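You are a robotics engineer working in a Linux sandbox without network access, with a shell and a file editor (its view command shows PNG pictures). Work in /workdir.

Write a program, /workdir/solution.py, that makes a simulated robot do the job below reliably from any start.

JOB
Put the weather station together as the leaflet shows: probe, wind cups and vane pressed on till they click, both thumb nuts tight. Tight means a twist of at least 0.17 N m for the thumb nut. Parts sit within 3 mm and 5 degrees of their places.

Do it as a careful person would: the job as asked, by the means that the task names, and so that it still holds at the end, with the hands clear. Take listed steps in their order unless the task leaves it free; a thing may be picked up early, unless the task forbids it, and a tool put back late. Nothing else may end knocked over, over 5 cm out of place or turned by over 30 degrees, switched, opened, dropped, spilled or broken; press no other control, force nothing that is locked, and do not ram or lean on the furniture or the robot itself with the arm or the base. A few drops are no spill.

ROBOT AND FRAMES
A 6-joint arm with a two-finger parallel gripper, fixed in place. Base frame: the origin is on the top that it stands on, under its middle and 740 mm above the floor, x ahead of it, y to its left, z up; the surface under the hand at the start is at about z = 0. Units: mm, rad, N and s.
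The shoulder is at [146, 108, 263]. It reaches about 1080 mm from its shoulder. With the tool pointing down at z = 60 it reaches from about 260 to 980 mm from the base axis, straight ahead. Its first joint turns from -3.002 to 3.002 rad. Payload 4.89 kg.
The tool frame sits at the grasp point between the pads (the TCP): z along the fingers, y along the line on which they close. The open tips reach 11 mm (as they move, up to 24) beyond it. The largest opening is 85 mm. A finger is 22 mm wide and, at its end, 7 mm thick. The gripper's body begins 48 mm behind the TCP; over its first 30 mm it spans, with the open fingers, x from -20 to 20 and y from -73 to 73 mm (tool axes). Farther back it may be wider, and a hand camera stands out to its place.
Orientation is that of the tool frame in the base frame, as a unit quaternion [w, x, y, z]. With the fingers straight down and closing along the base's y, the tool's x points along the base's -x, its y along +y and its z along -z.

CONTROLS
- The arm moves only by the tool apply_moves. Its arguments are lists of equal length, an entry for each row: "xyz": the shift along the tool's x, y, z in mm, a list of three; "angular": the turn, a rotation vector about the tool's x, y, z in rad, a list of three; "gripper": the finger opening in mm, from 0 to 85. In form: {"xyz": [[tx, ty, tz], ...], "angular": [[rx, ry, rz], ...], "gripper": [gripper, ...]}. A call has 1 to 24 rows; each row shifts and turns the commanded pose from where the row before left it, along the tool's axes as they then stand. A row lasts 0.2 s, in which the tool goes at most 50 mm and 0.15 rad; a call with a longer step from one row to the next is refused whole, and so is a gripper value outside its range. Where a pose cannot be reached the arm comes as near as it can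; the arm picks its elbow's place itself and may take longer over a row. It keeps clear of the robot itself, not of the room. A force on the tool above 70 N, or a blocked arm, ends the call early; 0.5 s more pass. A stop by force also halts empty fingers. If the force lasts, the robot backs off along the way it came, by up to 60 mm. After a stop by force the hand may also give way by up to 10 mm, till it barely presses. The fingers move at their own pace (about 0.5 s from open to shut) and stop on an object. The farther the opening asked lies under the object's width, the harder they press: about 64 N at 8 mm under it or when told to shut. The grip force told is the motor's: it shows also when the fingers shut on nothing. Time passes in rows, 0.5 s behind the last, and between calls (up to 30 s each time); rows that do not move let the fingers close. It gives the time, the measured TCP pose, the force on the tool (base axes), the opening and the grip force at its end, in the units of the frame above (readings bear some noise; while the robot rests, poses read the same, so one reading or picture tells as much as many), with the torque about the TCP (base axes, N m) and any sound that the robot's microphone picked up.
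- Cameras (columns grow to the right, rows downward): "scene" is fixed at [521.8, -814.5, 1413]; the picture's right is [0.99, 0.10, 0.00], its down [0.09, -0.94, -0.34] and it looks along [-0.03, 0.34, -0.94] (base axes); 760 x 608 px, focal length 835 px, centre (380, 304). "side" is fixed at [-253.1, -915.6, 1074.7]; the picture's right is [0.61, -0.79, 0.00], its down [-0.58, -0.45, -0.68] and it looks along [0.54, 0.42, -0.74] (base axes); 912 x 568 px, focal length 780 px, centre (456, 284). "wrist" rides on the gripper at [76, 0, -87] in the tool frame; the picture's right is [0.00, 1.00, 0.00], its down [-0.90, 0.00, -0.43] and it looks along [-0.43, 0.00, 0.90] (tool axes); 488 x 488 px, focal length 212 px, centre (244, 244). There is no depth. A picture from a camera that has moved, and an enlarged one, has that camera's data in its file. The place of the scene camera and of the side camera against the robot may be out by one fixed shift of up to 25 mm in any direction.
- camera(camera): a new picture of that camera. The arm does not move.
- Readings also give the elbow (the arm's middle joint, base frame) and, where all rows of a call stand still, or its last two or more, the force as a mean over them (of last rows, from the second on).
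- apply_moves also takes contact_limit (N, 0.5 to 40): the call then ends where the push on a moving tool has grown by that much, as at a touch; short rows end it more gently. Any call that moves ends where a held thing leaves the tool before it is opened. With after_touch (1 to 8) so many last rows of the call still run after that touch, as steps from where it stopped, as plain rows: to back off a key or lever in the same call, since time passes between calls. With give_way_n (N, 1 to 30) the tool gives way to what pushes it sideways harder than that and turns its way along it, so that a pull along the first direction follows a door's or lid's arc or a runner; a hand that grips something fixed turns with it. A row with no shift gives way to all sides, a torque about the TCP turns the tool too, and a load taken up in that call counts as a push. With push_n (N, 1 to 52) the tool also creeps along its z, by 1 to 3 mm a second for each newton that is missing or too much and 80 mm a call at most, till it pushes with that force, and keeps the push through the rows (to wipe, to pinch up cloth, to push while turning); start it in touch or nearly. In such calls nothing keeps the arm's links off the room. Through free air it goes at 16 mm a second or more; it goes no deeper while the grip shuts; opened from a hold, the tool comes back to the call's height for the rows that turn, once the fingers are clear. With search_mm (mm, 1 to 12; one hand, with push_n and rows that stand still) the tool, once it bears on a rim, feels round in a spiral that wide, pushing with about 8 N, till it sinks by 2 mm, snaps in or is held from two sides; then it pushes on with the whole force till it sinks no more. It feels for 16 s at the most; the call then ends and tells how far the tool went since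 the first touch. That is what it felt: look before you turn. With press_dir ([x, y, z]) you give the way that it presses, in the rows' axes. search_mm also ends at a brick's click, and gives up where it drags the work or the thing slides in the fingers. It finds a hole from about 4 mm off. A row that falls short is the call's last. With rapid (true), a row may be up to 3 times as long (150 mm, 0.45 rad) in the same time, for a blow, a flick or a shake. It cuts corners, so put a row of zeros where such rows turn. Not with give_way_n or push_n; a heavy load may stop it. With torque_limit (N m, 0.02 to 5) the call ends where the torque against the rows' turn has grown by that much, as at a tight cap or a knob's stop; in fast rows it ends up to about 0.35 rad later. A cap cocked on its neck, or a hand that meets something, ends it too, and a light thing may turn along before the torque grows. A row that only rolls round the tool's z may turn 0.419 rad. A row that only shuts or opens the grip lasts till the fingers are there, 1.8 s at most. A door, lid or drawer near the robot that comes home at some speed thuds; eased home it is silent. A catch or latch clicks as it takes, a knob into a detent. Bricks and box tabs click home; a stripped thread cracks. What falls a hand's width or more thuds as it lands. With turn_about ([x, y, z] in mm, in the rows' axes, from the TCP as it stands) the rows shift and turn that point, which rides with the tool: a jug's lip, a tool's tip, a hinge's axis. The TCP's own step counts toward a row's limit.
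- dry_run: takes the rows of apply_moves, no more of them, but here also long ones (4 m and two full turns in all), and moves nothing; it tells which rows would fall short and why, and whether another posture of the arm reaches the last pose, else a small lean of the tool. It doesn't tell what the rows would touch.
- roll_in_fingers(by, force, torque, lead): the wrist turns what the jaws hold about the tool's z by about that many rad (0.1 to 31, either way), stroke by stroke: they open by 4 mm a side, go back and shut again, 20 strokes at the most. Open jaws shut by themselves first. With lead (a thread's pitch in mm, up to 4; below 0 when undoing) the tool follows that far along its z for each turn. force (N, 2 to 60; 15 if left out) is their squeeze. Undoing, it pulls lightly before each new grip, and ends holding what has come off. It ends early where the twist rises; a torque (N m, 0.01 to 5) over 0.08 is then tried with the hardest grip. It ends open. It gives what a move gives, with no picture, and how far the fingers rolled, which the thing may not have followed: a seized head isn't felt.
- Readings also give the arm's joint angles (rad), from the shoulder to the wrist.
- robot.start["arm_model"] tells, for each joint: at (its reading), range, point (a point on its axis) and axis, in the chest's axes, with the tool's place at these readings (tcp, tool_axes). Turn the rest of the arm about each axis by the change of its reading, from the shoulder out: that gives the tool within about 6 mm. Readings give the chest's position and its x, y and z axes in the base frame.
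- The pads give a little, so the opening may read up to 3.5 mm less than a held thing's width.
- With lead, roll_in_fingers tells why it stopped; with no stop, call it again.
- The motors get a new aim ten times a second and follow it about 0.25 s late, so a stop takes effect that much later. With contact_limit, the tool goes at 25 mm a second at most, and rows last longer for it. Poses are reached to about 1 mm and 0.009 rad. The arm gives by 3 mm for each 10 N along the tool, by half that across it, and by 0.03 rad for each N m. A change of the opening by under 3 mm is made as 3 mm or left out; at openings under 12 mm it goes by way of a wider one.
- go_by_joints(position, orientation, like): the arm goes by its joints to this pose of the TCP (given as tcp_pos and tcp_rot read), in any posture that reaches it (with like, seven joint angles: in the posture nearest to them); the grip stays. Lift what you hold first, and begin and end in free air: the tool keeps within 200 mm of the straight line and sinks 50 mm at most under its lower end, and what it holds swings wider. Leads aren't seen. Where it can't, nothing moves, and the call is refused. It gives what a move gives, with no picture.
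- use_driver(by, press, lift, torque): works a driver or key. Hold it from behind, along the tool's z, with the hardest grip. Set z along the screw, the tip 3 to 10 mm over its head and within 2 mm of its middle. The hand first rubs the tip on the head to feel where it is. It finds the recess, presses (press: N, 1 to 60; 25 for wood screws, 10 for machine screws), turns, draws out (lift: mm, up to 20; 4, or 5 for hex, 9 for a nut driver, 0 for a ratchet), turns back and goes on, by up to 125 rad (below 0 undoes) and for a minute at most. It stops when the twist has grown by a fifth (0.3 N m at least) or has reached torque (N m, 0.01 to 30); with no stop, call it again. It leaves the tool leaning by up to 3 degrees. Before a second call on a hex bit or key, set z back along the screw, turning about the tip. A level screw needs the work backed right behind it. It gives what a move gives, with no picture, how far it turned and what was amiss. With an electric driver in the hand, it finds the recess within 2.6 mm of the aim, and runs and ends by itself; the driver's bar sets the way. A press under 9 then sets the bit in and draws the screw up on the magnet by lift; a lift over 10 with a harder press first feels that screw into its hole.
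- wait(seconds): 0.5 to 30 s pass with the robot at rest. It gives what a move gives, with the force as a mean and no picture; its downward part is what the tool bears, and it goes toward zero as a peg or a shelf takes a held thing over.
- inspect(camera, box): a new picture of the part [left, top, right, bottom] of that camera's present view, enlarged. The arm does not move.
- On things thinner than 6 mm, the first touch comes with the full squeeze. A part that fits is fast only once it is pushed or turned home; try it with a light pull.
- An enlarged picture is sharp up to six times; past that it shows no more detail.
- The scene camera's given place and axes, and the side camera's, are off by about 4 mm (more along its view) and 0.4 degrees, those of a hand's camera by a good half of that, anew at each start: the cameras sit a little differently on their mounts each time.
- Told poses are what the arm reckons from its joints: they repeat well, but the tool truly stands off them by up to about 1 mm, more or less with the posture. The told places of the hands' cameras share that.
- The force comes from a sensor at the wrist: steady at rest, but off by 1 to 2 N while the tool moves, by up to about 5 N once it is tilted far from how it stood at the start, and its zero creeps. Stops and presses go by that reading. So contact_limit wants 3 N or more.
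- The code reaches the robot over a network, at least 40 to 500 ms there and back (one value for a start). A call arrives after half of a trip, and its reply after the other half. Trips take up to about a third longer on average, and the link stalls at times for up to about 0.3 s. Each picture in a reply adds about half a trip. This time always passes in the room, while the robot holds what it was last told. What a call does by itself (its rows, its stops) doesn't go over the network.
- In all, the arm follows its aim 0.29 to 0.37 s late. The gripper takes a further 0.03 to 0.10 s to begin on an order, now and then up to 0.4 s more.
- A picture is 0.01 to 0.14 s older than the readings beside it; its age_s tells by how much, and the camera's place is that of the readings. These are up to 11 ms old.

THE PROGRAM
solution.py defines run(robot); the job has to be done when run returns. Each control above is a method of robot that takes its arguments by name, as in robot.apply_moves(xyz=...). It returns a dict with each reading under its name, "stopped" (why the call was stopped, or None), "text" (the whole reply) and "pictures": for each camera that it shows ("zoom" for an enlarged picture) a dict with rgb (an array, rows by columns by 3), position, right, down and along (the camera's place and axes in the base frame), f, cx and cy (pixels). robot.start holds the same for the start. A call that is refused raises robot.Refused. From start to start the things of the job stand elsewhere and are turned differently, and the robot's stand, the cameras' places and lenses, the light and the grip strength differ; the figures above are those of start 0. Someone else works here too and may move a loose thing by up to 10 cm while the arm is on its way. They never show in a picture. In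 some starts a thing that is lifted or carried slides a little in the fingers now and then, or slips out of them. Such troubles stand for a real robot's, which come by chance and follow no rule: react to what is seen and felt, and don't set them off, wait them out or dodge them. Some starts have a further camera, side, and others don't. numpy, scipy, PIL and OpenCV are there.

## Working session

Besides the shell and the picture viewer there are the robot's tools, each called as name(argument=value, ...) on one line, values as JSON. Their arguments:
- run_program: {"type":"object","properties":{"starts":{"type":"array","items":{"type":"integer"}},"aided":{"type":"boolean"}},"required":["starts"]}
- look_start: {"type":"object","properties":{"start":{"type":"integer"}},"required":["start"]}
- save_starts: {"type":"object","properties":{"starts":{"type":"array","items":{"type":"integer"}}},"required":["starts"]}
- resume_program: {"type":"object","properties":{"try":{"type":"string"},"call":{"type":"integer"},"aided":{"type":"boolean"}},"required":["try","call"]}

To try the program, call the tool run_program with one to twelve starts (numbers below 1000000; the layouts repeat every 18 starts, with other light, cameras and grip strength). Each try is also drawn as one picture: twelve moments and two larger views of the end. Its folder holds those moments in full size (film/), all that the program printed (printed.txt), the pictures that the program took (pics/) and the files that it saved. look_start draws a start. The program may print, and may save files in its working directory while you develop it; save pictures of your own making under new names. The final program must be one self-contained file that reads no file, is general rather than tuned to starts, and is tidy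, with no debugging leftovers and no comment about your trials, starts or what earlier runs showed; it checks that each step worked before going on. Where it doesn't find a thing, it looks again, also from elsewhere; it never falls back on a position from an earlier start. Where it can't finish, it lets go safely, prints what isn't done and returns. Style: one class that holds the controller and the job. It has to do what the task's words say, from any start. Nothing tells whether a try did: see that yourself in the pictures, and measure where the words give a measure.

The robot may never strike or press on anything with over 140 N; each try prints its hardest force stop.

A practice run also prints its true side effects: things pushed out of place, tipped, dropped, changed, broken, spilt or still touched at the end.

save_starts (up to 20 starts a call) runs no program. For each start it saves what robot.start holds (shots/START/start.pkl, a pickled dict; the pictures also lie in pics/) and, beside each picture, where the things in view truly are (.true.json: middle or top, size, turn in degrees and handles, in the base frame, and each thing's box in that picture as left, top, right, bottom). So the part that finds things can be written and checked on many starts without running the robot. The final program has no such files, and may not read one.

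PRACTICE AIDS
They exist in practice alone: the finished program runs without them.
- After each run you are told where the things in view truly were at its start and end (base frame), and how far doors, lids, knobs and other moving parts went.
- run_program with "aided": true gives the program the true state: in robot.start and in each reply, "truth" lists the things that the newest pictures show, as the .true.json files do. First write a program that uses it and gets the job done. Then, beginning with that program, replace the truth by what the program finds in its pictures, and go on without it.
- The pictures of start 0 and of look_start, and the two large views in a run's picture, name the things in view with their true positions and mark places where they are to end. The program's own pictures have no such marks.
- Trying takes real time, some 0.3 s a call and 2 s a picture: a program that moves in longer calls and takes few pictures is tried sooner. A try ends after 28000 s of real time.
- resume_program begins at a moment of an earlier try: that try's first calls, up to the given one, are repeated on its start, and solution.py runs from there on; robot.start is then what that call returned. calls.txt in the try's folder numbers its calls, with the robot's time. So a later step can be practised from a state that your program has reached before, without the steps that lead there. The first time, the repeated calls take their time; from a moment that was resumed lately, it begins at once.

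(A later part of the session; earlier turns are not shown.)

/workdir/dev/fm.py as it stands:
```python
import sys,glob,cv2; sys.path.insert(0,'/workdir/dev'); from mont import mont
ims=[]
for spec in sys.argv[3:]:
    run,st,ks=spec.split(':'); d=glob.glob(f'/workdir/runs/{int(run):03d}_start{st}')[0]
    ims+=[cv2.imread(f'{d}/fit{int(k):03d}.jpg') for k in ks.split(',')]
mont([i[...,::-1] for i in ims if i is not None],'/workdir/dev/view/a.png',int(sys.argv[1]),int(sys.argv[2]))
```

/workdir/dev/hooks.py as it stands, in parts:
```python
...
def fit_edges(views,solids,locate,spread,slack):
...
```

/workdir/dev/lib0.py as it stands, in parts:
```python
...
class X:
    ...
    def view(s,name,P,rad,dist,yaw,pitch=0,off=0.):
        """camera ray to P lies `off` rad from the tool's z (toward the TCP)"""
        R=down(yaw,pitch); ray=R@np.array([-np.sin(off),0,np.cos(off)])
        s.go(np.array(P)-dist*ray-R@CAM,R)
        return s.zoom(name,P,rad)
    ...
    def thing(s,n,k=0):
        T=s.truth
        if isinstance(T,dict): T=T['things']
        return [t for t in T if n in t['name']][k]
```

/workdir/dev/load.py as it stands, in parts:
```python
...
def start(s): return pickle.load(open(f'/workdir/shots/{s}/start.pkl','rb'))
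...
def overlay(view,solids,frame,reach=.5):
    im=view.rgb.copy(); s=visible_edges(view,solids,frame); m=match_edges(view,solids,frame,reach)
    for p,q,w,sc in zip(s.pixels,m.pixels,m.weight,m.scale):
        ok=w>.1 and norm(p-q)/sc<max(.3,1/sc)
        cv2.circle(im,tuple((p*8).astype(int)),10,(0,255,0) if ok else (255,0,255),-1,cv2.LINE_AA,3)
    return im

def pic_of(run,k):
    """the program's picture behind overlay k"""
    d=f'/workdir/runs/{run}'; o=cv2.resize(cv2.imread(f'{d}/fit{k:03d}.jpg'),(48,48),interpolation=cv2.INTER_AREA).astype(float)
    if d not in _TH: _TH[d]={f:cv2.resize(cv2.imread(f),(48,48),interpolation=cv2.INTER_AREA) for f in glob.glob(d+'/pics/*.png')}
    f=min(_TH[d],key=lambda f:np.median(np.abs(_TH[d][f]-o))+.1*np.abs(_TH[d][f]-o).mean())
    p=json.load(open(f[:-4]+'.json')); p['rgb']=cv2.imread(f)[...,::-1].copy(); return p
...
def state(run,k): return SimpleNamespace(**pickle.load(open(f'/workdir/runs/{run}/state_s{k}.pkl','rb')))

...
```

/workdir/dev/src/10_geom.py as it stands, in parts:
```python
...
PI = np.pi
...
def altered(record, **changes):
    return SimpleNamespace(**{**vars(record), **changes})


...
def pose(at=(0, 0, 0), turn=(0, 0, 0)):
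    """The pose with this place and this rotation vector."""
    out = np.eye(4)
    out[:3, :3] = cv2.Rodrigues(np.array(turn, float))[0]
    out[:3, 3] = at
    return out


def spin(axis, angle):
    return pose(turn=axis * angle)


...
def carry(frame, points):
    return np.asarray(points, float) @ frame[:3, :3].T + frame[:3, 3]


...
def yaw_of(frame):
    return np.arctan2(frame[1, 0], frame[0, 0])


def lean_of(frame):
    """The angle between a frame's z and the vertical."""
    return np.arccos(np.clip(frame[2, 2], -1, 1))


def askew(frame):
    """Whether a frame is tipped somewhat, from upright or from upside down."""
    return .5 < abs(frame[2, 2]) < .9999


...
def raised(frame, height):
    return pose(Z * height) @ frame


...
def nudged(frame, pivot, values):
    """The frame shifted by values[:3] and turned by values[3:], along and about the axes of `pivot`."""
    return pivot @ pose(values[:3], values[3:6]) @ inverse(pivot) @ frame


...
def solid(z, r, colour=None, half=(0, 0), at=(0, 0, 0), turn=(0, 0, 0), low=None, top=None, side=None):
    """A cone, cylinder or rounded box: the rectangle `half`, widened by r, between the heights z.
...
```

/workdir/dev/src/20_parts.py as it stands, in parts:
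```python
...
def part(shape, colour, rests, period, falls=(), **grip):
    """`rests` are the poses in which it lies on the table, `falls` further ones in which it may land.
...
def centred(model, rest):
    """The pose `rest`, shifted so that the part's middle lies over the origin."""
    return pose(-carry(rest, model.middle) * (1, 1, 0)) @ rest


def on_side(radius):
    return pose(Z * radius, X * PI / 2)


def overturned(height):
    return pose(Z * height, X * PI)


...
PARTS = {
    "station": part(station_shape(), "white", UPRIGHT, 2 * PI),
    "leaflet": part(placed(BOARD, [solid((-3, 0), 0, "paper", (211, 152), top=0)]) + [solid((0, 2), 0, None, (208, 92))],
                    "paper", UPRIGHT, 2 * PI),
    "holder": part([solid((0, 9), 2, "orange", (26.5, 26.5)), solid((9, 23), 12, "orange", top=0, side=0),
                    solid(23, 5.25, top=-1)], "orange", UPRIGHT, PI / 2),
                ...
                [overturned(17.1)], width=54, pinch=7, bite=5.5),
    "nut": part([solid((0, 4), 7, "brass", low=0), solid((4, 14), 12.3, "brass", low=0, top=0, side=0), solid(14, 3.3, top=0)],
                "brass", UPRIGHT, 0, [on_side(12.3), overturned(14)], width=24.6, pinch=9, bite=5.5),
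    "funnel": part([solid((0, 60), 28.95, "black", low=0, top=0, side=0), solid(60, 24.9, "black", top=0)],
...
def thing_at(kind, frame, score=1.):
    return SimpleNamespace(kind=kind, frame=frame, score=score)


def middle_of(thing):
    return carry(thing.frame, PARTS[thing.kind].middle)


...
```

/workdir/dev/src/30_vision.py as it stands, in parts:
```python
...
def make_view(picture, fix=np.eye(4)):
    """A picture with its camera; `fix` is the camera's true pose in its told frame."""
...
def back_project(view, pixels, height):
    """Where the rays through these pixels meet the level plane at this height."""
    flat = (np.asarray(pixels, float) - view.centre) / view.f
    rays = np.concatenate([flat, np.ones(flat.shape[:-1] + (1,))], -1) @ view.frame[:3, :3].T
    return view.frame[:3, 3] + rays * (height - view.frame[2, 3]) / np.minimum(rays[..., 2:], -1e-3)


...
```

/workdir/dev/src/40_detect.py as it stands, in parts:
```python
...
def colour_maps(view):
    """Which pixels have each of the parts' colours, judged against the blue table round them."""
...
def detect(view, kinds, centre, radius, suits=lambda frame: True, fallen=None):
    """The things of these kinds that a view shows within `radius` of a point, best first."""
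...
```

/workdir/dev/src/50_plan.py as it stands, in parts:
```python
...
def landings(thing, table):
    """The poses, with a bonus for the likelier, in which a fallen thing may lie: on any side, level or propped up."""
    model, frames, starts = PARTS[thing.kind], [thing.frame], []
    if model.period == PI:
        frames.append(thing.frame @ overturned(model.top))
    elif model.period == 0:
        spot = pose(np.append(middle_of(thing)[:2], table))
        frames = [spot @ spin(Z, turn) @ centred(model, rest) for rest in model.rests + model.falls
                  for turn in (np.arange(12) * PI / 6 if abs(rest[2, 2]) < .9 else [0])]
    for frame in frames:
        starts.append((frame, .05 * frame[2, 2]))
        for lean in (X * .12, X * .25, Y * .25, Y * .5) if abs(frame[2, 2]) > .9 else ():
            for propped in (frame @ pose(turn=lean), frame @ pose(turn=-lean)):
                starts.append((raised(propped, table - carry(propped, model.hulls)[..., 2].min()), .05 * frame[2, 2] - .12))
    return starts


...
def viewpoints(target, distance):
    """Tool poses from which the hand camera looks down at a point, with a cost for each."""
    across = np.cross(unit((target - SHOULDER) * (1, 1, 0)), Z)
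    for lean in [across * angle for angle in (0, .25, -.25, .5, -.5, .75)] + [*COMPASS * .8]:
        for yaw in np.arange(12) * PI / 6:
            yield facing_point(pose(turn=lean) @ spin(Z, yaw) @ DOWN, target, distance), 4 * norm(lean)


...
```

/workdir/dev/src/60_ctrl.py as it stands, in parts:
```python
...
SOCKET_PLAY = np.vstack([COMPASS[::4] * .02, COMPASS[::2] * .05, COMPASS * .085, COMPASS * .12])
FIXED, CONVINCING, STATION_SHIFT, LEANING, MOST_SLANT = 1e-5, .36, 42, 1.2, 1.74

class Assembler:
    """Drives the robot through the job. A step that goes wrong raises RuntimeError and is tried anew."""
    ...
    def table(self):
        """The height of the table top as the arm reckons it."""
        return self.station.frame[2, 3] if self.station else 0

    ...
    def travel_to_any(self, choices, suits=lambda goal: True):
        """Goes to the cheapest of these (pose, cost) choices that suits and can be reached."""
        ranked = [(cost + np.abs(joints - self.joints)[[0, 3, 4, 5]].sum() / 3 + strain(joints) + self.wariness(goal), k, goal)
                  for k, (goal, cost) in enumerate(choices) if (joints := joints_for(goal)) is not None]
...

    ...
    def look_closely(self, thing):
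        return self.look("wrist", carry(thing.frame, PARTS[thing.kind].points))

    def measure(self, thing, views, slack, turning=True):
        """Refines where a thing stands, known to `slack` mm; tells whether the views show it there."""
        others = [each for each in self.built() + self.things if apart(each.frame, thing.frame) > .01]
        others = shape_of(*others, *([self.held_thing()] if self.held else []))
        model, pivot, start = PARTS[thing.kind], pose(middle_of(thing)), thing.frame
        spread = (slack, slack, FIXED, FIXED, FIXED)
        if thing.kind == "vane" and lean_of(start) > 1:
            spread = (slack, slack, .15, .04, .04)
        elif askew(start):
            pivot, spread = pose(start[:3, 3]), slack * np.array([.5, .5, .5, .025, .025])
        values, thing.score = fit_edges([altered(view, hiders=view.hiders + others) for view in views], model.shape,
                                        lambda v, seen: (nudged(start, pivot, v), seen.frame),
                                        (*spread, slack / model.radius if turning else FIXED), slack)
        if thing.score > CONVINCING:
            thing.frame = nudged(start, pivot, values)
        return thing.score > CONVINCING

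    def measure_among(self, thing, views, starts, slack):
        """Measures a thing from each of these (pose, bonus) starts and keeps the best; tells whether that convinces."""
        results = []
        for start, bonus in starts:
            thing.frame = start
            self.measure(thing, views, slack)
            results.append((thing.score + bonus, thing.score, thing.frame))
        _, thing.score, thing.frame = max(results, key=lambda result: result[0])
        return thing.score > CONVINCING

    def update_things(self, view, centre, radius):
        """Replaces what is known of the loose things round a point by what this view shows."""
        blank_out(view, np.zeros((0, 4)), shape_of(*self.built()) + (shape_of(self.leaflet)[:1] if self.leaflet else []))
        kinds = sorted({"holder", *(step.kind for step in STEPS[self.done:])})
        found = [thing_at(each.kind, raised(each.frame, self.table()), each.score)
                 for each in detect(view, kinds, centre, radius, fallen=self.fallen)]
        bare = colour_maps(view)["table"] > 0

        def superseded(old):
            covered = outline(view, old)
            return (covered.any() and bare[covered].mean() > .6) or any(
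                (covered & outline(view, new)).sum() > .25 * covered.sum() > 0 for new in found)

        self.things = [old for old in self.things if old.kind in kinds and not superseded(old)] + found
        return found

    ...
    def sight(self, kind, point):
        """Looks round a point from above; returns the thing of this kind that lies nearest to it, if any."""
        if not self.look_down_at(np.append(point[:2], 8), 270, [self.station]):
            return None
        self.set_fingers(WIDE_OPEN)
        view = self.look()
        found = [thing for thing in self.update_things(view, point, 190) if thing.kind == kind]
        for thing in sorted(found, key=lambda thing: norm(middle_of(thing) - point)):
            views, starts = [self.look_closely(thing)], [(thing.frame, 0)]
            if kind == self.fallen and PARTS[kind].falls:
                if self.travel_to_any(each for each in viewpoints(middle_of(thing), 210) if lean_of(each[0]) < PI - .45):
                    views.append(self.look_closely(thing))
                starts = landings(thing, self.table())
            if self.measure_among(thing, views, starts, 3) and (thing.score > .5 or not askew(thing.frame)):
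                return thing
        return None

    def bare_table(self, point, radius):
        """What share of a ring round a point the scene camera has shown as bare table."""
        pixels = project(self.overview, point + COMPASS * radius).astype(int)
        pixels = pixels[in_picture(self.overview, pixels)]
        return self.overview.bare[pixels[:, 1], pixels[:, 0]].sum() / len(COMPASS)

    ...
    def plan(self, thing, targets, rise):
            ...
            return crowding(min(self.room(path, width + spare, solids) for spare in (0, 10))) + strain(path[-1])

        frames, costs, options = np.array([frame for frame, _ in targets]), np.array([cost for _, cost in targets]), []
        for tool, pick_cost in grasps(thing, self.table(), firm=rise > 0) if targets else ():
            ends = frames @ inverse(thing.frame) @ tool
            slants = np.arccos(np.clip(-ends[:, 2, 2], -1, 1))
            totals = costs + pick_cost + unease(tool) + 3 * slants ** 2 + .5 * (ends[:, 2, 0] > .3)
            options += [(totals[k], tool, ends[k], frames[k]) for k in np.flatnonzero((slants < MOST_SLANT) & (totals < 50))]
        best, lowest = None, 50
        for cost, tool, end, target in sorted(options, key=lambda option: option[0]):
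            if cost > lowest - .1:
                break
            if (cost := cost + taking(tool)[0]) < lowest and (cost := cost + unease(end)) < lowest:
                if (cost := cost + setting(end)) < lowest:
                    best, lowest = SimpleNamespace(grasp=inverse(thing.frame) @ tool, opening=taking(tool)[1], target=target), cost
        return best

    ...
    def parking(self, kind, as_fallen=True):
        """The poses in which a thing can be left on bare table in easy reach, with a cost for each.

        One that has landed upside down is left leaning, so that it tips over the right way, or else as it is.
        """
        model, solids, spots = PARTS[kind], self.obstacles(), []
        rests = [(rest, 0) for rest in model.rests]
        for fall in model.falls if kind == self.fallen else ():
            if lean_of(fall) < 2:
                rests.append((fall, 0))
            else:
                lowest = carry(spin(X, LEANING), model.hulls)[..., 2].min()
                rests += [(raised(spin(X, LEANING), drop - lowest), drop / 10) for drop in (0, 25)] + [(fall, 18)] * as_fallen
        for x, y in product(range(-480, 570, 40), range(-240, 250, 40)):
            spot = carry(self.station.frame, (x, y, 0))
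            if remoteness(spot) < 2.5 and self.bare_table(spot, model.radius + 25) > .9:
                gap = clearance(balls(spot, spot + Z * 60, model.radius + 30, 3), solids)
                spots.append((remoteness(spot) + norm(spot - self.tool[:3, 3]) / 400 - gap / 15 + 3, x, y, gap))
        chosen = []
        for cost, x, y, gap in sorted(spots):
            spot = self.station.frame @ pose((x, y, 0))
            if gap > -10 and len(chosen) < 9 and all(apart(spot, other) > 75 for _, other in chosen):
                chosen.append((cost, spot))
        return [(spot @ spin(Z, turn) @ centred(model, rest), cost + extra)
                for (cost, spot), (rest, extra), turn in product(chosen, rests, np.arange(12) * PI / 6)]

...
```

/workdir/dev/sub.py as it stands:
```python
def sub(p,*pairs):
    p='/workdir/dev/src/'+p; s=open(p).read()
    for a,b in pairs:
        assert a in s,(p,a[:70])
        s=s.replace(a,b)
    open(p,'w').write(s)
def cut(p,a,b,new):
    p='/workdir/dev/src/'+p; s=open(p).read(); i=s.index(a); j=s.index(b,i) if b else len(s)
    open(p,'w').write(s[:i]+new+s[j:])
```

```bash
cd /workdir; python3 dev/sm.py 42 | cut -c1-700; grep -n "left the tool" -B6 runs/042_start148/log.txt | head -20 | cut -c1-220; python3 dev/fm.py 4 330 42:148:1,2,3,4,6,7,8,9
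```

```text
== 042_start148

2#398: f1 among 0.68 lean 4.9 .53 [stopped in row 2: the held thing left the tool; the commanded pose is ] RECOVER .64 f5 among 0.64 lean 180.0 .80 h.83 L55 PUT_DOWN f9 among 0.71 lean 90.0 .97 h.98 L53 | .68 h.97 h.78 H [0.2 0.2 0.3] .88 seen [0.3 32.4 125.7] 0.0 t109 .93 leaflet [312.3 340.3] 44.9 .97 leaflet [279.6 307.8] 45.0 TRUTH 
3->find nut #398
4-  fit1 among 0.67 [0. 0. 0.] [] 
5-  among 0.68 lean 4.9
6-  at [700.  77.   4.] r 645.0
7->pick nut  #404
8-  fit2 measure 0.53 [ 0.32 -0.06 -0.04] [-0.015 -0.001 -0.011] 
9:  #415 t711.7 apply_moves {} z[708.3, 75.2, 73.4] F[-0.4, -0.1, -0.8] T[0.03, -0.03, -0.01] w16.7 stop=stopped in row 2: the held thing left the tool {}
10:!pick RuntimeError('stopped in row 2: the held thing left the tool; the commanded pose is now the measured one') tcp [708.  75.  73.] F [-0.4 -0.1 -0.8]
```

View /workdir/dev/view/a.png

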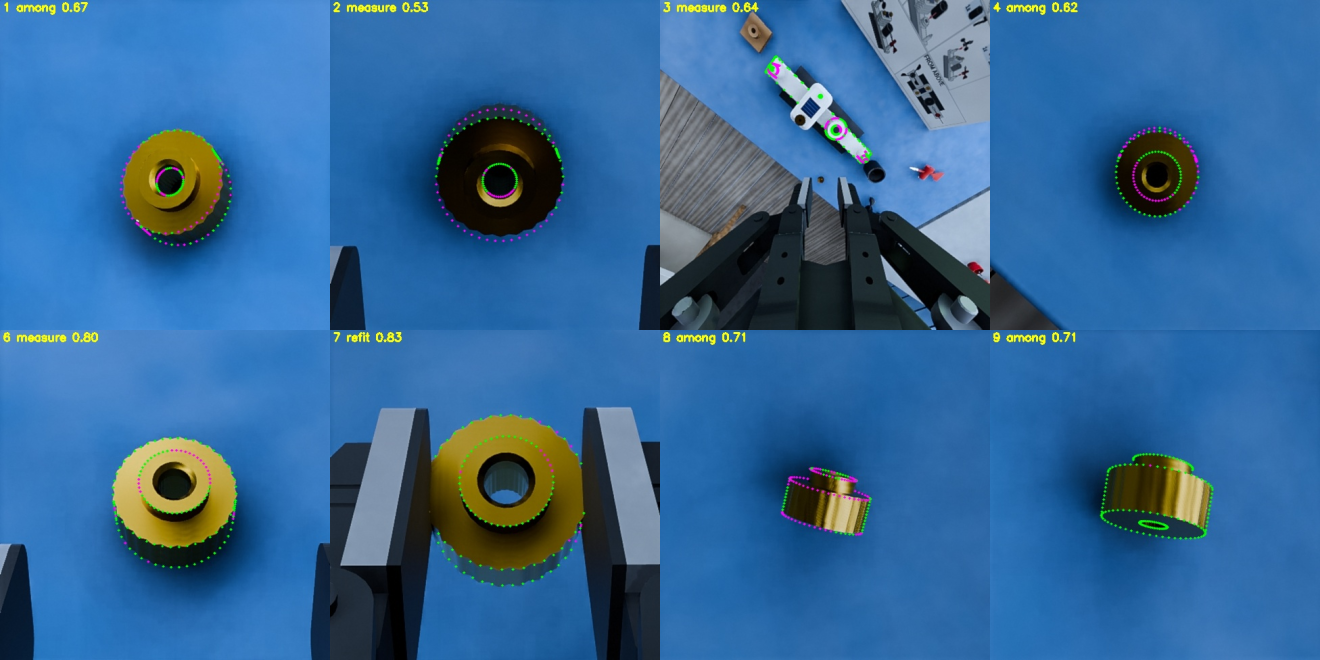

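```bash
cd /workdir; cat dev/src/30_vision.py; cat dev/load.py; ls runs/042_start148/pics | head -40 | tr '\n' ' '
```

```text
# ---------------------------------------------------------------- pictures and edges

def make_view(picture, fix=np.eye(4)):
    """A picture with its camera; `fix` is the camera's true pose in its told frame."""
    told = pose(picture["position"], Rotation.from_matrix(
        np.array([picture["right"], picture["down"], picture["along"]]).T).as_rotvec())
    return SimpleNamespace(rgb=np.ascontiguousarray(picture["rgb"][..., :3]), told=told, frame=told @ fix,
                           f=picture["f"], centre=np.array([picture["cx"], picture["cy"]]) - .5,
                           shown=np.ones(picture["rgb"].shape[:2], np.float32), hiders=[], slopes={})


def project(view, points, frame=None):
    local = carry(inverse(view.frame if frame is None else frame), points)
    return view.centre + view.f * local[..., :2] / np.maximum(local[..., 2:], 1)


def back_project(view, pixels, height):
    """Where the rays through these pixels meet the level plane at this height."""
    flat = (np.asarray(pixels, float) - view.centre) / view.f
    rays = np.concatenate([flat, np.ones(flat.shape[:-1] + (1,))], -1) @ view.frame[:3, :3].T
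    return view.frame[:3, 3] + rays * (height - view.frame[2, 3]) / np.minimum(rays[..., 2:], -1e-3)


def in_picture(view, pixels, border=2):
    return ((pixels >= border) & (pixels < np.array(view.rgb.shape[1::-1]) - border - 1)).all(-1)


def edge_strength(view, pixels, normals, tones, blur):
    """The step of colour across the normals at these pixels (rows: edges, columns: trial places)."""
    if blur not in view.slopes:
        image = cv2.GaussianBlur(np.sqrt(view.rgb.astype(np.float32) + 6) * 16, (0, 0), blur)
        view.slopes[blur] = [cv2.Sobel(image, cv2.CV_32F, dx, 1 - dx, ksize=1) * 1.25 * blur for dx in (1, 0)]
    maps = pixels.astype(np.float32)
    normals = normals.astype(np.float32)
    step = sum(cv2.remap(slope, maps, None, cv2.INTER_LINEAR) * normals[..., i, None]
               for i, slope in enumerate(view.slopes[blur]))
    signed = np.maximum(-tones[:, None] * step.mean(-1), 0)
    return np.where(tones[:, None] == 0, np.sqrt((step ** 2).mean(-1)), signed)


def visible_edges(view, solids, frame):
    """The edge samples of a shape that the view shows, with their pixels and normals there."""
    eye = carry(inverse(frame), view.frame[:3, 3])
    rows = edges_of(solids, eye)
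    index = np.flatnonzero(in_picture(view, project(view, carry(frame, rows[:, :3])), 4))
    index = index[in_sight(rows[index, :3], eye, solids)]
    index = index[in_sight(carry(frame, rows[index, :3]), view.frame[:3, 3], view.hiders, 1.)]
    rows = rows[index]
    pixels, ahead, outward = (project(view, carry(frame, rows[:, :3] + .2 * shift))
                              for shift in (0, rows[:, 3:6], rows[:, 6:9]))
    normals = unit((ahead - pixels)[:, ::-1] * (1, -1))
    normals *= np.where((normals * (outward - pixels)).sum(1) < 0, -1, 1)[:, None]
    scale = view.f / norm(rows[:, :3] - eye)
    return SimpleNamespace(points=rows[:, :3], tones=rows[:, 9], pixels=pixels, normals=normals, scale=scale,
                           index=index, eye=eye)


def match_edges(view, solids, frame, reach):
    """Moves each visible edge sample to the best colour step within `reach` mm across it."""
    seen = visible_edges(view, solids, frame)
    seen.weight = np.zeros(len(seen.points))
    if len(seen.points):
        span = max(3, int(reach * np.median(seen.scale) + 1.5))
        offsets = np.arange(-span, span + 1.)
        trial = seen.pixels[:, None] + seen.normals[:, None] * offsets[:, None]
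        step = edge_strength(view, trial, seen.normals[:, None], seen.tones, 1.2)
        peak = (step[:, 1:-1] >= step[:, :-2]) & (step[:, 1:-1] > step[:, 2:])
        merit = peak * np.sqrt(step[:, 1:-1]) * np.exp(-.6 * (offsets[1:-1] / span) ** 2)
        best, row = merit.argmax(1) + 1, np.arange(len(step))
        left, middle, right = step[row, best - 1], step[row, best], step[row, best + 1]
        shift = offsets[best] + np.clip(.5 * (left - right) / np.minimum(left - 2 * middle + right, -1e-6), -1, 1)
        seen.pixels = seen.pixels + seen.normals * shift[:, None]
        seen.weight = peak[row, best - 1] * np.clip((middle - 3) / 22, 0, 1)
    return seen


def fit_edges(views, solids, locate, spread, slack):
    """Fits parameters, zero at first and good to `spread`, to the edges in the views.

    locate(parameters, view) gives the poses of the shape and of the camera; at first the edges lie within
    `slack` mm of their places. Returns the parameters and the share of the edges that were found in place.
    """
    spread = np.array(spread, float)
    guess, share = np.zeros(len(spread)), 0.
    for reach in np.geomspace(1.3 * slack, .5, 4 + int(np.log2(slack))):
        matches = []
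        for view in views:
            frame, camera = locate(guess * spread, view)
            matches.append(match_edges(altered(view, frame=camera), solids, frame, reach))
        weight = np.concatenate([seen.weight for seen in matches])
        if (weight > 0).sum() < 12:
            return guess * spread, 0.

        def misses(values):
            out = []
            for each, seen in zip(views, matches):
                shape, camera = locate(values * spread, each)
                off = project(each, carry(shape, seen.points), camera) - seen.pixels
                out.append((off * seen.normals).sum(1) / seen.scale)
            return np.concatenate(out)

        miss, grain = misses(guess), 1 / np.concatenate([seen.scale for seen in matches])
        slope = np.array([misses(guess + 1e-3 * way) - miss for way in np.eye(len(guess))]).T * 1e3
        step = np.zeros(len(guess))
        for width in reach * np.array([1, .6, .4, .3, .25, .25]):
            trust = weight / (1 + ((miss + slope @ step) / np.maximum(width, grain / 2)) ** 2) ** 2 / .3 ** 2
            matrix = slope.T @ (trust[:, None] * slope) + np.eye(len(guess))
            step = -np.linalg.solve(matrix, slope.T @ (trust * miss) + guess)
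        guess = guess + step
        share = np.mean((weight > .1) & (np.abs(miss + slope @ step) < np.maximum(.3, grain)))
    return guess * spread, share
import sys,pickle,json,glob,time,os
os.environ['OPENBLAS_NUM_THREADS']='1'
for _f in sorted(glob.glob('/workdir/dev/src/*.py')): exec(compile(open(_f).read(),_f,'exec'))
sys.path.insert(0,'/workdir/dev'); from mont import mont
NAMES={'base':'station'}
def truth(s):
    T={}
    for k in range(s%18,54,18):
      for f in glob.glob(f'/workdir/shots/{k}/pics/*.true.json'):
        for t in json.load(open(f))['things']:
            n=t['name'].split()[-1]; t['kind']=NAMES.get(n,n)
            if not any(o['kind']==t['kind'] and norm(np.array(o['centre'])-t['centre'])<5 for o in T.values()): T[(n,tuple(t['centre']))]=t
    return list(T.values())
def start(s): return pickle.load(open(f'/workdir/shots/{s}/start.pkl','rb'))
def draw(view,things):
    im=view.rgb.copy()
    for t in things:
        for b in PARTS[t.kind].shape:
            cv2.polylines(im,[cv2.convexHull((project(view,carry(t.frame,corners(b)))*8).astype(np.int32))],True,(255,255,0),1,cv2.LINE_AA,3)
        cv2.putText(im,f"{t.kind[:3]}{getattr(t,'score',0)*100:.0f}",tuple((project(view,middle_of(t))+(8,-8)).astype(int)),0,.45,(255,0,255),1)
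    return im
def overlay(view,solids,frame,reach=.5):
    im=view.rgb.copy(); s=visible_edges(view,solids,frame); m=match_edges(view,solids,frame,reach)
    for p,q,w,sc in zip(s.pixels,m.pixels,m.weight,m.scale):
        ok=w>.1 and norm(p-q)/sc<max(.3,1/sc)
        cv2.circle(im,tuple((p*8).astype(int)),10,(0,255,0) if ok else (255,0,255),-1,cv2.LINE_AA,3)
    return im

def pic_of(run,k):
    """the program's picture behind overlay k"""
    d=f'/workdir/runs/{run}'; o=cv2.resize(cv2.imread(f'{d}/fit{k:03d}.jpg'),(48,48),interpolation=cv2.INTER_AREA).astype(float)
    if d not in _TH: _TH[d]={f:cv2.resize(cv2.imread(f),(48,48),interpolation=cv2.INTER_AREA) for f in glob.glob(d+'/pics/*.png')}
    f=min(_TH[d],key=lambda f:np.median(np.abs(_TH[d][f]-o))+.1*np.abs(_TH[d][f]-o).mean())
    p=json.load(open(f[:-4]+'.json')); p['rgb']=cv2.imread(f)[...,::-1].copy(); return p
_TH={}
def state(run,k): return SimpleNamespace(**pickle.load(open(f'/workdir/runs/{run}/state_s{k}.pkl','rb')))

LOOSE=[k for k in PARTS if k not in('station','leaflet')]
446_zoom.json 446_zoom.png 449_wrist.json 449_wrist.png 450_zoom.json 450_zoom.png 452_zoom.json 452_zoom.png 455_zoom.json 455_zoom.png 470_wrist.json 470_wrist.png 473_wrist.json 473_wrist.png 474_zoom.json 474_zoom.png 476_zoom.json 476_zoom.png 479_zoom.json 479_zoom.png 487_zoom.json 487_zoom.png 496_wrist.json 496_wrist.png 497_zoom.json 497_zoom.png 499_zoom.json 499_zoom.png 502_zoom.json 502_zoom.png 514_zoom.json 514_zoom.png 517_zoom.json 517_zoom.png 519_zoom.json 519_zoom.png 530_zoom.json 530_zoom.png 533_wrist.json 533_wrist.png 
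```

```bash
cd /workdir; cat > /tmp/e.py <<'E'
exec(open('/workdir/dev/sub.py').read())
sub('20_parts.py',('''def on_side(radius):''','''def grounded(model, frame, floor):
    """The pose raised or lowered so that the part's lowest point is at this height."""
    return raised(frame, floor - lowest(model, frame))


def lowest(model, frame):
    return carry(frame, model.hulls)[..., 2].min()


def on_side(radius):'''))
sub('50_plan.py',('''            for propped in (frame @ pose(turn=lean), frame @ pose(turn=-lean)):
                starts.append((raised(propped, table - carry(propped, model.hulls)[..., 2].min()), .05 * frame[2, 2] - .12))
''','''            starts += [(grounded(model, frame @ pose(turn=way), table), .05 * frame[2, 2] - .12) for way in (lean, -lean)]
'''))
cut('60_ctrl.py','        spread = (slack, slack, FIXED, FIXED, FIXED)','        return thing.score > CONVINCING','''        spread = (slack, slack, FIXED, FIXED, FIXED)
        if thing.kind == "vane" and lean_of(start) > 1:
            spread = (slack, slack, .15, .04, .04)
        elif askew(start):
            pivot, spread = pose(start[:3, 3]), slack * np.array([.5, .5, FIXED, .025, .025])

        def posed(values):
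            frame = nudged(start, pivot, values)
            return grounded(model, frame, lowest(model, start)) if askew(start) else frame

        values, thing.score = fit_edges([altered(view, hiders=view.hiders + others) for view in views], model.shape,
                                        lambda v, seen: (posed(v), seen.frame),
                                        (*spread, slack / model.radius if turning else FIXED), slack)
        if thing.score > CONVINCING:
            thing.frame = posed(values)
''')
sub('60_ctrl.py',('''                lowest = carry(spin(X, LEANING), model.hulls)[..., 2].min()
                rests += [(raised(spin(X, LEANING), drop - lowest), drop / 10) for drop in (0, 25)] + [(fall, 18)] * as_fallen
''','''                rests += [(grounded(model, spin(X, LEANING), drop), drop / 10) for drop in (0, 25)] + [(fall, 18)] * as_fallen
'''),('best, lowest = None, 50','best, least = None, 50'),('if cost > lowest - .1:','if cost > least - .1:'),('< lowest and','< least and'),('< lowest:','< least:'),('best, lowest = Simple','best, least = Simple'))
E
python3 /tmp/e.py; grep -n "lowest" dev/src/*.py | cut -c1-150
cat > dev/t_nut.py <<'E'
exec(open('/workdir/dev/load.py').read())
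EV=[('041_start148',5,(56,57),'down'),('041_start148',5,(79,80),'up'),('041_start148',5,(99,100),'down'),('042_start148',6,(0,1),'down'),('042_start148',6,(4,5),'down'),('042_start148',6,(8,9),'side'),('038_start172',6,(61,62),'up'),('041_start146',6,(62,63),'up')]
base=PARTS['nut'].shape
VAR={'nohub':[altered(base[0],low=None),*base[1:]],'hub':base,
 'hub+side':[altered(base[0],side=0),*base[1:]],
 'hub+cham':[*base,solid(0,4.3,low=0)]}
for run,k,ids,tr in EV:
    S=state(run,k); A=Assembler.__new__(Assembler); vars(A).update(vars(S)); A.things=[]
    views=[make_view(pic_of(run,i),S.fixes['wrist']) for i in ids]
    m=colour_maps(views[0])['brass']>0; n,l,st,c=cv2.connectedComponentsWithStats(m.astype(np.uint8)); j=1+st[1:,4].argmax()
    p=back_project(views[0],c[j],10); out=[]
    for name,sh in VAR.items():
        PARTS['nut'].shape=sh; th=thing_at('nut',pose(p*(1,1,0))); R={}
        for f,b in landings(th,A.table()):
            t=thing_at('nut',f); A.measure(t,views,3)
            key=('up' if f[2,2]>.5 else 'down' if f[2,2]<-.5 else 'side')+('*' if askew(f) else '')
            R[key]=max(R.get(key,0),t.score)
        print(run[4:],tr,name.ljust(9),{k:round(float(v),2) for k,v in R.items()})
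E
time python3 dev/t_nut.py
```

```text
dev/src/20_parts.py:78:    """The pose raised or lowered so that the part's lowest point is at this height."""
dev/src/20_parts.py:79:    return raised(frame, floor - lowest(model, frame))
dev/src/20_parts.py:82:def lowest(model, frame):
dev/src/50_plan.py:51:    """Tool poses in which the lowest edge of the shut fingers touches a point, with a cost for each."""
dev/src/60_ctrl.py:189:            return grounded(model, frame, lowest(model, start)) if askew(start) else frame
start148 down nohub     {'up': 0.21, 'up*': 0.33, 'side': 0.28, 'down': 0.14, 'down*': 0.77}
start148 down hub       {'up': 0.24, 'up*': 0.3, 'side': 0.23, 'down': 0.18, 'down*': 0.65}
start148 down hub+side  {'up': 0.24, 'up*': 0.31, 'side': 0.23, 'down': 0.22, 'down*': 0.29}
start148 down hub+cham  {'up': 0.24, 'up*': 0.3, 'side': 0.24, 'down': 0.17, 'down*': 0.69}
start148 up nohub     {'up': 0.74, 'up*': 0.7, 'side': 0.23, 'down': 0.38, 'down*': 0.69}
start148 up hub       {'up': 0.74, 'up*': 0.7, 'side': 0.18, 'down': 0.37, 'down*': 0.41}
start148 up hub+side  {'up': 0.74, 'up*': 0.7, 'side': 0.16, 'down': 0.33, 'down*': 0.38}
start148 up hub+cham  {'up': 0.74, 'up*': 0.7, 'side': 0.16, 'down': 0.3, 'down*': 0.33}
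start148 down nohub     {'up': 0.45, 'up*': 0.53, 'side': 0.28, 'down': 0.59, 'down*': 0.71}
start148 down hub       {'up': 0.45, 'up*': 0.53, 'side': 0.3, 'down': 0.58, 'down*': 0.65}
start148 down hub+side  {'up': 0.45, 'up*': 0.53, 'side': 0.27, 'down': 0.61, 'down*': 0.69}
start148 down hub+cham  {'up': 0.45, 'up*': 0.53, 'side': 0.25, 'down': 0.68, 'down*': 0.72}
start148 down nohub     {'up': 0.4, 'up*': 0.52, 'side': 0.35, 'down': 0.5, 'down*': 0.62}
start148 down hub       {'up': 0.4, 'up*': 0.52, 'side': 0.34, 'down': 0.18, 'down*': 0.36}
start148 down hub+side  {'up': 0.4, 'up*': 0.52, 'side': 0.24, 'down': 0.18, 'down*': 0.31}
start148 down hub+cham  {'up': 0.4, 'up*': 0.52, 'side': 0.34, 'down': 0.15, 'down*': 0.3}
start148 down nohub     {'up': 0.47, 'up*': 0.51, 'side': 0.29, 'down': 0.62, 'down*': 0.64}
start148 down hub       {'up': 0.47, 'up*': 0.51, 'side': 0.28, 'down': 0.64, 'down*': 0.63}
start148 down hub+side  {'up': 0.47, 'up*': 0.51, 'side': 0.21, 'down': 0.62, 'down*': 0.66}
start148 down hub+cham  {'up': 0.47, 'up*': 0.51, 'side': 0.28, 'down': 0.68, 'down*': 0.71}
start148 side nohub     {'up': 0.3, 'up*': 0.31, 'side': 0.75, 'down': 0.34, 'down*': 0.4}
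start148 side hub       {'up': 0.3, 'up*': 0.31, 'side': 0.71, 'down': 0.27, 'down*': 0.27}
start148 side hub+side  {'up': 0.3, 'up*': 0.31, 'side': 0.7, 'down': 0.25, 'down*': 0.3}
start148 side hub+cham  {'up': 0.3, 'up*': 0.31, 'side': 0.67, 'down': 0.24, 'down*': 0.29}
start172 up nohub     {'up': 0.61, 'up*': 0.6, 'side': 0.22, 'down': 0.53, 'down*': 0.66}
start172 up hub       {'up': 0.61, 'up*': 0.6, 'side': 0.28, 'down': 0.37, 'down*': 0.42}
start172 up hub+side  {'up': 0.61, 'up*': 0.6, 'side': 0.19, 'down': 0.32, 'down*': 0.33}
start172 up hub+cham  {'up': 0.61, 'up*': 0.6, 'side': 0.26, 'down': 0.25, 'down*': 0.32}
start146 up nohub     {'up': 0.84, 'up*': 0.86, 'side': 0.26, 'down': 0.48, 'down*': 0.65}
start146 up hub       {'up': 0.84, 'up*': 0.86, 'side': 0.25, 'down': 0.29, 'down*': 0.41}
start146 up hub+side  {'up': 0.84, 'up*': 0.86, 'side': 0.22, 'down': 0.25, 'down*': 0.36}
start146 up hub+cham  {'up': 0.84, 'up*': 0.86, 'side': 0.26, 'down': 0.28, 'down*': 0.33}
real	0m58.309s
user	0m56.402s
sys	0m0.425s
```

```bash
cd /workdir; cat > /tmp/e.py <<'E'
exec(open('/workdir/dev/sub.py').read())
sub('20_parts.py',('''    "nut": part([solid((0, 4), 7, "brass", low=0), solid((4, 14), 12.3, "brass", low=0, top=0, side=0), solid(14, 3.3, top=0)],
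''','''    "nut": part([solid(0, 4.3, low=0), solid((0, 4), 7, "brass", low=0),
                 solid((4, 14), 12.3, "brass", low=0, top=0, side=0), solid(14, 3.3, top=0)],
'''))
sub('50_plan.py',('starts.append((frame, .05 * frame[2, 2]))','starts.append((frame, 0))'),('.05 * frame[2, 2] - .12','-.12'),("with a bonus for the likelier","with a handicap for the less likely"))
E
python3 /tmp/e.py
cat > dev/t_nut.py <<'E'
exec(open('/workdir/dev/load.py').read())
EV=[('041_start148',5,(56,57),'down'),('041_start148',5,(79,80),'up'),('041_start148',5,(99,100),'down'),('042_start148',6,(0,1),'down'),('042_start148',6,(4,5),'down'),('042_start148',6,(8,9),'side'),('038_start172',6,(61,62),'up'),('041_start146',6,(62,63),'up')]
rng=np.random.default_rng(0)
for run,k,ids,tr in EV:
    S=state(run,k); A=Assembler.__new__(Assembler); vars(A).update(vars(S)); A.things=[]
    views=[make_view(pic_of(run,i),S.fixes['wrist']) for i in ids]
    m=colour_maps(views[0])['brass']>0; n,l,st,c=cv2.connectedComponentsWithStats(m.astype(np.uint8)); j=1+st[1:,4].argmax()
    p=back_project(views[0],c[j],10)
    for trial in range(3):
        th=thing_at('nut',pose((p+rng.normal(0,1.5,3))*(1,1,0))); out=[]
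        for slack in (5,2):
            R={}
            for f,b in landings(th,A.table()):
                t=thing_at('nut',f); A.measure(t,views,slack)
                key=('up' if f[2,2]>.5 else 'down' if f[2,2]<-.5 else 'side')+('*' if askew(f) else '')
                R[key]=max(R.get(key,(0,)),(t.score+b,t),key=lambda x:x[0])
            w=max(R,key=lambda k:R[k][0]); th=R[w][1]; out.append((w,{k:round(float(v[0]),2) for k,v in R.items() if v[0]>.3}))
        print(tr,*out)
E
time python3 dev/t_nut.py
```

```text
down ('down', {'down': 0.68, 'down*': 0.6}) ('down', {'up': 0.34, 'down': 0.68, 'down*': 0.6})
down ('down', {'down': 0.68, 'down*': 0.59}) ('down', {'up': 0.34, 'down': 0.68, 'down*': 0.6})
down ('side', {}) ('up', {})
up ('up', {'up': 0.73, 'up*': 0.62, 'side': 0.35, 'down': 0.3}) ('up', {'up': 0.74, 'up*': 0.58, 'down': 0.3})
up ('up', {'up': 0.72, 'up*': 0.62, 'down': 0.3}) ('up', {'up': 0.74, 'up*': 0.58, 'down': 0.31})
up ('up', {'up': 0.72, 'up*': 0.62, 'down': 0.3}) ('up', {'up': 0.74, 'up*': 0.58, 'down': 0.31})
down ('down', {'up': 0.45, 'up*': 0.41, 'down': 0.69, 'down*': 0.62}) ('down', {'up': 0.45, 'up*': 0.35, 'down': 0.68, 'down*': 0.6})
down ('down', {'up': 0.45, 'up*': 0.37, 'down': 0.69, 'down*': 0.61}) ('down', {'up': 0.45, 'up*': 0.36, 'down': 0.68, 'down*': 0.6})
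down ('down', {'up': 0.45, 'up*': 0.41, 'down': 0.69, 'down*': 0.61}) ('down', {'up': 0.45, 'up*': 0.38, 'down': 0.68, 'down*': 0.6})
down ('up', {'up': 0.4, 'up*': 0.36, 'side': 0.3}) ('down', {'up': 0.43, 'up*': 0.38, 'down': 0.64, 'down*': 0.57})
down ('up', {'up': 0.4, 'up*': 0.36, 'side': 0.3}) ('down', {'up': 0.43, 'up*': 0.38, 'down': 0.64, 'down*': 0.56})
down ('down', {'up': 0.4, 'up*': 0.4, 'side': 0.33, 'down': 0.64, 'down*': 0.55}) ('down', {'up': 0.41, 'up*': 0.38, 'down': 0.64, 'down*': 0.56})
down ('down', {'up': 0.47, 'up*': 0.36, 'down': 0.66, 'down*': 0.59}) ('down', {'up': 0.47, 'up*': 0.34, 'down': 0.66, 'down*': 0.57})
down ('down', {'up': 0.47, 'up*': 0.36, 'down': 0.66, 'down*': 0.59}) ('down', {'up': 0.47, 'up*': 0.34, 'down': 0.66, 'down*': 0.57})
down ('down', {'up': 0.47, 'up*': 0.36, 'side': 0.34, 'down': 0.65, 'down*': 0.6}) ('down', {'up': 0.47, 'up*': 0.34, 'down': 0.66, 'down*': 0.57})
side ('side', {'up': 0.32, 'side': 0.67}) ('side', {'side': 0.68})
side ('side', {'up': 0.31, 'side': 0.41}) ('side', {'up': 0.3, 'side': 0.4})
side ('side', {'up': 0.31, 'side': 0.67}) ('side', {'side': 0.68})
up ('up', {'up': 0.61, 'up*': 0.58}) ('up', {'up': 0.61, 'up*': 0.49})
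up ('up', {'up': 0.61, 'up*': 0.47}) ('up', {'up': 0.61, 'up*': 0.51})
up ('up', {'up': 0.61, 'up*': 0.49}) ('up', {'up': 0.61, 'up*': 0.51})
up ('up', {'up': 0.87, 'up*': 0.75}) ('up', {'up': 0.86, 'up*': 0.7})
up ('up', {'up': 0.87, 'up*': 0.75}) ('up', {'up': 0.86, 'up*': 0.78})
up ('up', {'up': 0.88, 'up*': 0.75}) ('up', {'up': 0.86, 'up*': 0.75})
real	1m47.486s
user	1m46.140s
sys	0m0.159s
```

```bash
cd /workdir; cat > /tmp/e.py <<'E'
exec(open('/workdir/dev/sub.py').read())
cut('60_ctrl.py','            views, starts = [self.look_closely(thing)], [(thing.frame, 0)]','    def bare_table','''            if self.measure_fallen(thing) if kind == self.fallen else self.measure(thing, [self.look_closely(thing)], 3):
                return thing
        return None

''')
sub('60_ctrl.py',('''    def update_things(self''','''    def measure_fallen(self, thing):
        """Finds out from two sides how a thing has landed; tells whether that is certain."""
        views = [self.look_closely(thing)]
        if self.travel_to_any(each for each in viewpoints(middle_of(thing), 210) if lean_of(each[0]) < PI - .45):
            views.append(self.look_closely(thing))
        for slack in (5, 2):
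            self.measure_among(thing, views, landings(thing, self.table()), slack)
        return thing.score > CERTAIN

    def update_things(self'''),
('FIXED, CONVINCING, STATION_SHIFT, LEANING, MOST_SLANT = 1e-5, .36, 42, 1.2, 1.74','FIXED, CONVINCING, CERTAIN = 1e-5, .36, .5\nSTATION_SHIFT, LEANING, MOST_SLANT = 42, 1.2, 1.74'))
E
python3 /tmp/e.py; sed -n '/^def landings/,/^def fingertip/p' dev/src/50_plan.py; grep -h -B3 "among" runs/038_start149/log.txt runs/038_start145/log.txt | grep -A1 "fit.*among" | head -30; ls dev/*.py; ls runs/034_start127/pics | wc -l
```

```text
def landings(thing, table):
    """The poses, with a handicap for the less likely, in which a fallen thing may lie: on any side, level or propped up."""
    model, frames, starts = PARTS[thing.kind], [thing.frame], []
    if model.period == PI:
        frames.append(thing.frame @ overturned(model.top))
    elif model.period == 0:
        spot = pose(np.append(middle_of(thing)[:2], table))
        frames = [spot @ spin(Z, turn) @ centred(model, rest) for rest in model.rests + model.falls
                  for turn in (np.arange(12) * PI / 6 if abs(rest[2, 2]) < .9 else [0])]
    for frame in frames:
        starts.append((frame, 0))
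        for lean in (X * .12, X * .25, Y * .25, Y * .5) if abs(frame[2, 2]) > .9 else ():
            starts += [(grounded(model, frame @ pose(turn=way), table), -.12) for way in (lean, -lean)]
    return starts


def fingertip_poses(point):
  fit25 among 0.80 [0. 0. 0.] [] 
  among 0.81 lean 1.9
--
  fit26 among 0.78 [0. 0. 0.] [] 
  among 0.77 lean 0.8
--
  fit39 among 0.84 [0. 0. 0.] [] 
  among 0.83 lean 13.3
--
  fit48 among 0.96 [0. 0. 0.] [] 
  among 0.96 lean 0.0
--
  fit16 among 0.79 [0. 0. 0.] [] 
  among 0.8 lean 2.8
--
  fit17 among 0.77 [0. 0. 0.] [] 
  among 0.77 lean 0.9
--
  fit54 among 0.98 [0. 0. 0.] [] 
  among 0.98 lean 0.0
dev/col.py
dev/col2.py
dev/d1.py
dev/d2.py
dev/d3.py
dev/d4.py
dev/d5.py
dev/d6.py
dev/d7.py
dev/d8.py
dev/dims.py
dev/drop.py
dev/e1.py
dev/e10.py
dev/e2.py
dev/e3.py
dev/e4.py
dev/e5.py
dev/e6.py
dev/e7.py
dev/e8.py
dev/e9.py
dev/fm.py
dev/hooks.py
dev/lib0.py
dev/load.py
dev/mkscenes.py
dev/mont.py
dev/sm.py
dev/st.py
dev/sub.py
dev/t_arm.py
dev/t_col.py
dev/t_det.py
dev/t_fall.py
dev/t_leaf.py
dev/t_nut.py
dev/t_plan.py
dev/tri.py
302
```

```bash
cd /workdir; cat > /tmp/e.py <<'E'
exec(open('/workdir/dev/sub.py').read())
cut('50_plan.py','def landings(','def fingertip_poses','''def landings(thing, table):
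    """The poses in which a fallen thing may lie, on any side, level or propped up, with a handicap for the latter."""
    model, frames = PARTS[thing.kind], [thing.frame]
    for rest in model.rests + model.falls:
        spot = pose(np.append(middle_of(thing)[:2], table), Z * (yaw_of(thing.frame) - yaw_of(rest)))
        if abs(rest[2, 2]) > .9:
            leans = np.array([0 * X, X * .12, X * -.12, X * .25, X * -.25, Y * .25, Y * -.25, Y * .5, Y * -.5])
            frames += [grounded(model, spot @ centred(model, rest) @ pose(turn=lean), table) for lean in leans]
        else:
            frames += [spot @ spin(Z, k * PI / 6) @ centred(model, rest) for k in range(1 if model.period else 12)]
    return [(frame, .12 * askew(frame)) for frame in frames]


''')
sub('60_ctrl.py',('(pose, bonus) starts','(pose, handicap) starts'),('for start, bonus in starts','for start, handicap in starts'),('thing.score + bonus','thing.score - handicap'))
E
python3 /tmp/e.py; for r in 126 127 131 154; do echo == $r; grep -A12 "^DROP \(plate\|lid\|vane\|funnel\|probe\)" runs/034_start$r/log.txt | grep "DROP\|fit.* measure\|  at " | cut -c1-60 | tr '\n' ';' | cut -c1-900; echo; done
```

```text
== 126
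DROP probe u 0.96 at [ 80. -17. 161.];!check_station RuntimeError('DROPPED') tcp [ 523. -267.  171;!set_on RuntimeError('DROPPED') tcp [ 523. -267.  171.] F [ ;  fit13 measure 0.75 [0.55 0.17 0.  ] [-0.    -0.     0.002];  fit14 measure 0.78 [0.55 0.13 0.  ] [ 0.    -0.    -0.001];

== 127
DROP probe u 0.4 at [-122.  -52.  202.];!check_station RuntimeError('DROPPED') tcp [ 636. -190.  222;!set_on RuntimeError('DROPPED') tcp [ 636. -190.  222.] F [-;  fit12 measure 0.53 [1.14 0.6  0.  ] [0.    0.    0.001] ;  fit13 measure 0.90 [ 0.39 -0.95 -0.  ] [-0.    -0.     0.0;  at [ 619. -149.    8.] r 579.0;  fit14 measure 0.95 [-0.63 -0.02  0.  ] [-0.    -0.    -0.0;DROP plate u 0.36 at [-138. -125.  108.];!check_station RuntimeError('DROPPED') tcp [ 668. -119.  122;!set_on RuntimeError('DROPPED') tcp [ 668. -119.  122.] F [ ;  fit26 measure 0.58 [ 1.64 -0.34  0.  ] [0.    0.    0.001];  fit28 measure 0.71 [1.08 0.86 0.  ] [0.    0.    0.019] ;  fit30 measure 0.38 [ 0.26  0.43 -0.  ] [ 0.     0.    -0.0;  fit32 measure 0.71 [-0.26 -0.43  0.  ] [0.    0.    0.003];  at [ 670. -116.    8.] r 621.0;  fit33 measure 0.96 [-0.05  0.03  0.  ] [-0.    -0.    -0.0;DROP plate u 0.77 at [-59

== 131
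DROP plate u 0.56 at [-135.   12.  157.];!check_station RuntimeError('DROPPED') tcp [ 289. -574.  171;!set_on RuntimeError('DROPPED') tcp [ 289. -574.  171.] F [-;  fit29 measure 0.72 [-0.07  0.05 -0.  ] [-0.  0. -0.] ;  fit31 measure 0.31 [ 1.59 -0.25 -0.  ] [ 0.    -0.     0.0;  fit33 measure 0.97 [1.43 0.56 0.  ] [0.    0.    0.003] ;  fit35 measure 0.97 [ 0. -0.  0.] [ 0.  0. -0.] ;  at [ 195. -615.    8.] r 630.0;  fit36 measure 1.00 [-0.06  0.04 -0.  ] [-0.     0.    -0.0;DROP plate u 0.21 at [-176. -122.   55.];!check_station RuntimeError('DROPPED') tcp [ 422. -616.   69;!set_on RuntimeError('DROPPED') tcp [ 422. -616.   69.] F [ ;  fit86 measure 0.71 [ 0.29  0.87 -0.  ] [-0.  0.  0.] ;  fit88 measure 0.95 [ 0.04 -1.08  0.  ] [-0.    -0.    -0.0;  fit90 measure 0.53 [-1.71  1.9  -0.  ] [-0.     0.    -0.0;  fit92 measure 0.95 [ 1.71 -1.9   0.  ] [-0.    -0.     0.0;  at [ 429. -61

== 154
DROP probe u 0.99 at [121. 157.  30.];!put_down RuntimeError('DROPPED') tcp [546. 320.  54.] F [-1;  fit12 measure 0.56 [-0.65  0.31 -0.  ] [0.    0.    0.004];  fit13 measure 0.88 [-1.26 -0.26 -0.  ] [-0.     0.    -0.0;  at [553. 296.   8.] r 575.0;  fit14 measure 0.78 [-0.28  0.4   0.  ] [ 0.    -0.     0.0;DROP plate u 0.23 at [-266. -151.   54.];!check_station RuntimeError('DROPPED') tcp [ 487. -166.   70;!set_on RuntimeError('DROPPED') tcp [ 487. -166.   70.] F [ ;  fit26 measure 0.66 [-0.33  0.02  0.  ] [-0.     0.    -0.0;  fit28 measure 0.17 [-1.5 -0.6  0. ] [-0.     0.     0.046];  fit30 measure 0.33 [-0.34  1.35 -0.  ] [0.    0.    0.034];  fit32 measure 0.33 [-0.34  1.35 -0.  ] [0.    0.    0.034];  fit34 measure 0.05 [ 2.43 -0.65 -0.  ] [-0.    -0.     0.0;  fit36 measure 0.03 [ 1.36 -1.79 -0.  ] [0.    0.    0.047];  fit38 measure 0.05 [ 2.43 -0.65 -0.  ] [-0.    -0.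     0.
```

```bash
cd /workdir; cat > dev/t_pl.py <<'E'
exec(open('/workdir/dev/load.py').read())
EV=[('034_start127',1,(27,28)),('034_start131',1,(30,31)),('034_start131',3,(87,88)),('034_start154',1,(27,28)),('038_start149',2,(38,39)),('038_start149',3,(47,48)),('038_start145',3,(53,54))]
ims=[]
for run,k,ids in EV:
    S=state(run,k); A=Assembler.__new__(Assembler); vars(A).update(vars(S)); A.things=[]
    views=[make_view(pic_of(run,i),S.fixes['wrist']) for i in ids]
    c=back_project(views[0],np.array(views[0].rgb.shape[:2])/2,8)
    F=detect(views[0],['plate'],c,40,fallen='plate')
    if not F: print(run,'none'); continue
    th=F[0]; t0=time.time(); out=[]
    for slack in (5,2):
        A.measure_among(th,views,landings(th,A.table()),slack); out.append((round(th.score,2),np.degrees(lean_of(th.frame)).round(1)))
    fl=thing_at('plate',th.frame@overturned(16)); A.measure_among(fl,views,[s for s in landings(fl,A.table()) if s[0][2,2]*th.frame[2,2]<0],2)
    print(run,ids,out,'other way',round(fl.score,2),round(time.time()-t0))
    ims.append(cv2.resize(overlay(views[1],PARTS['plate'].shape,th.frame),(300,300)))
while len(ims)%4: ims.append(ims[0]*0)
cv2.imwrite('dev/view/a.png',np.vstack([np.hstack(ims[i:i+4]) for i in range(0,len(ims),4)])[...,::-1])
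E
python3 dev/t_pl.py
```

```text
034_start127 (27, 28) [(np.float64(0.71), np.float64(0.0)), (np.float64(0.71), np.float64(0.0))] other way 0.38 3
034_start131 (30, 31) [(np.float64(0.98), np.float64(180.0)), (np.float64(0.98), np.float64(180.0))] other way 0.29 3
034_start131 (87, 88) [(np.float64(0.95), np.float64(0.0)), (np.float64(0.95), np.float64(0.0))] other way 0.34 3
034_start154 (27, 28) [(np.float64(0.92), np.float64(12.1)), (np.float64(0.92), np.float64(12.2))] other way 0.36 3
038_start149 none
038_start149 (47, 48) [(np.float64(0.96), np.float64(0.0)), (np.float64(0.96), np.float64(0.0))] other way 0.42 4
038_start145 (53, 54) [(np.float64(0.98), np.float64(0.0)), (np.float64(0.98), np.float64(0.0))] other way 0.44 4
```

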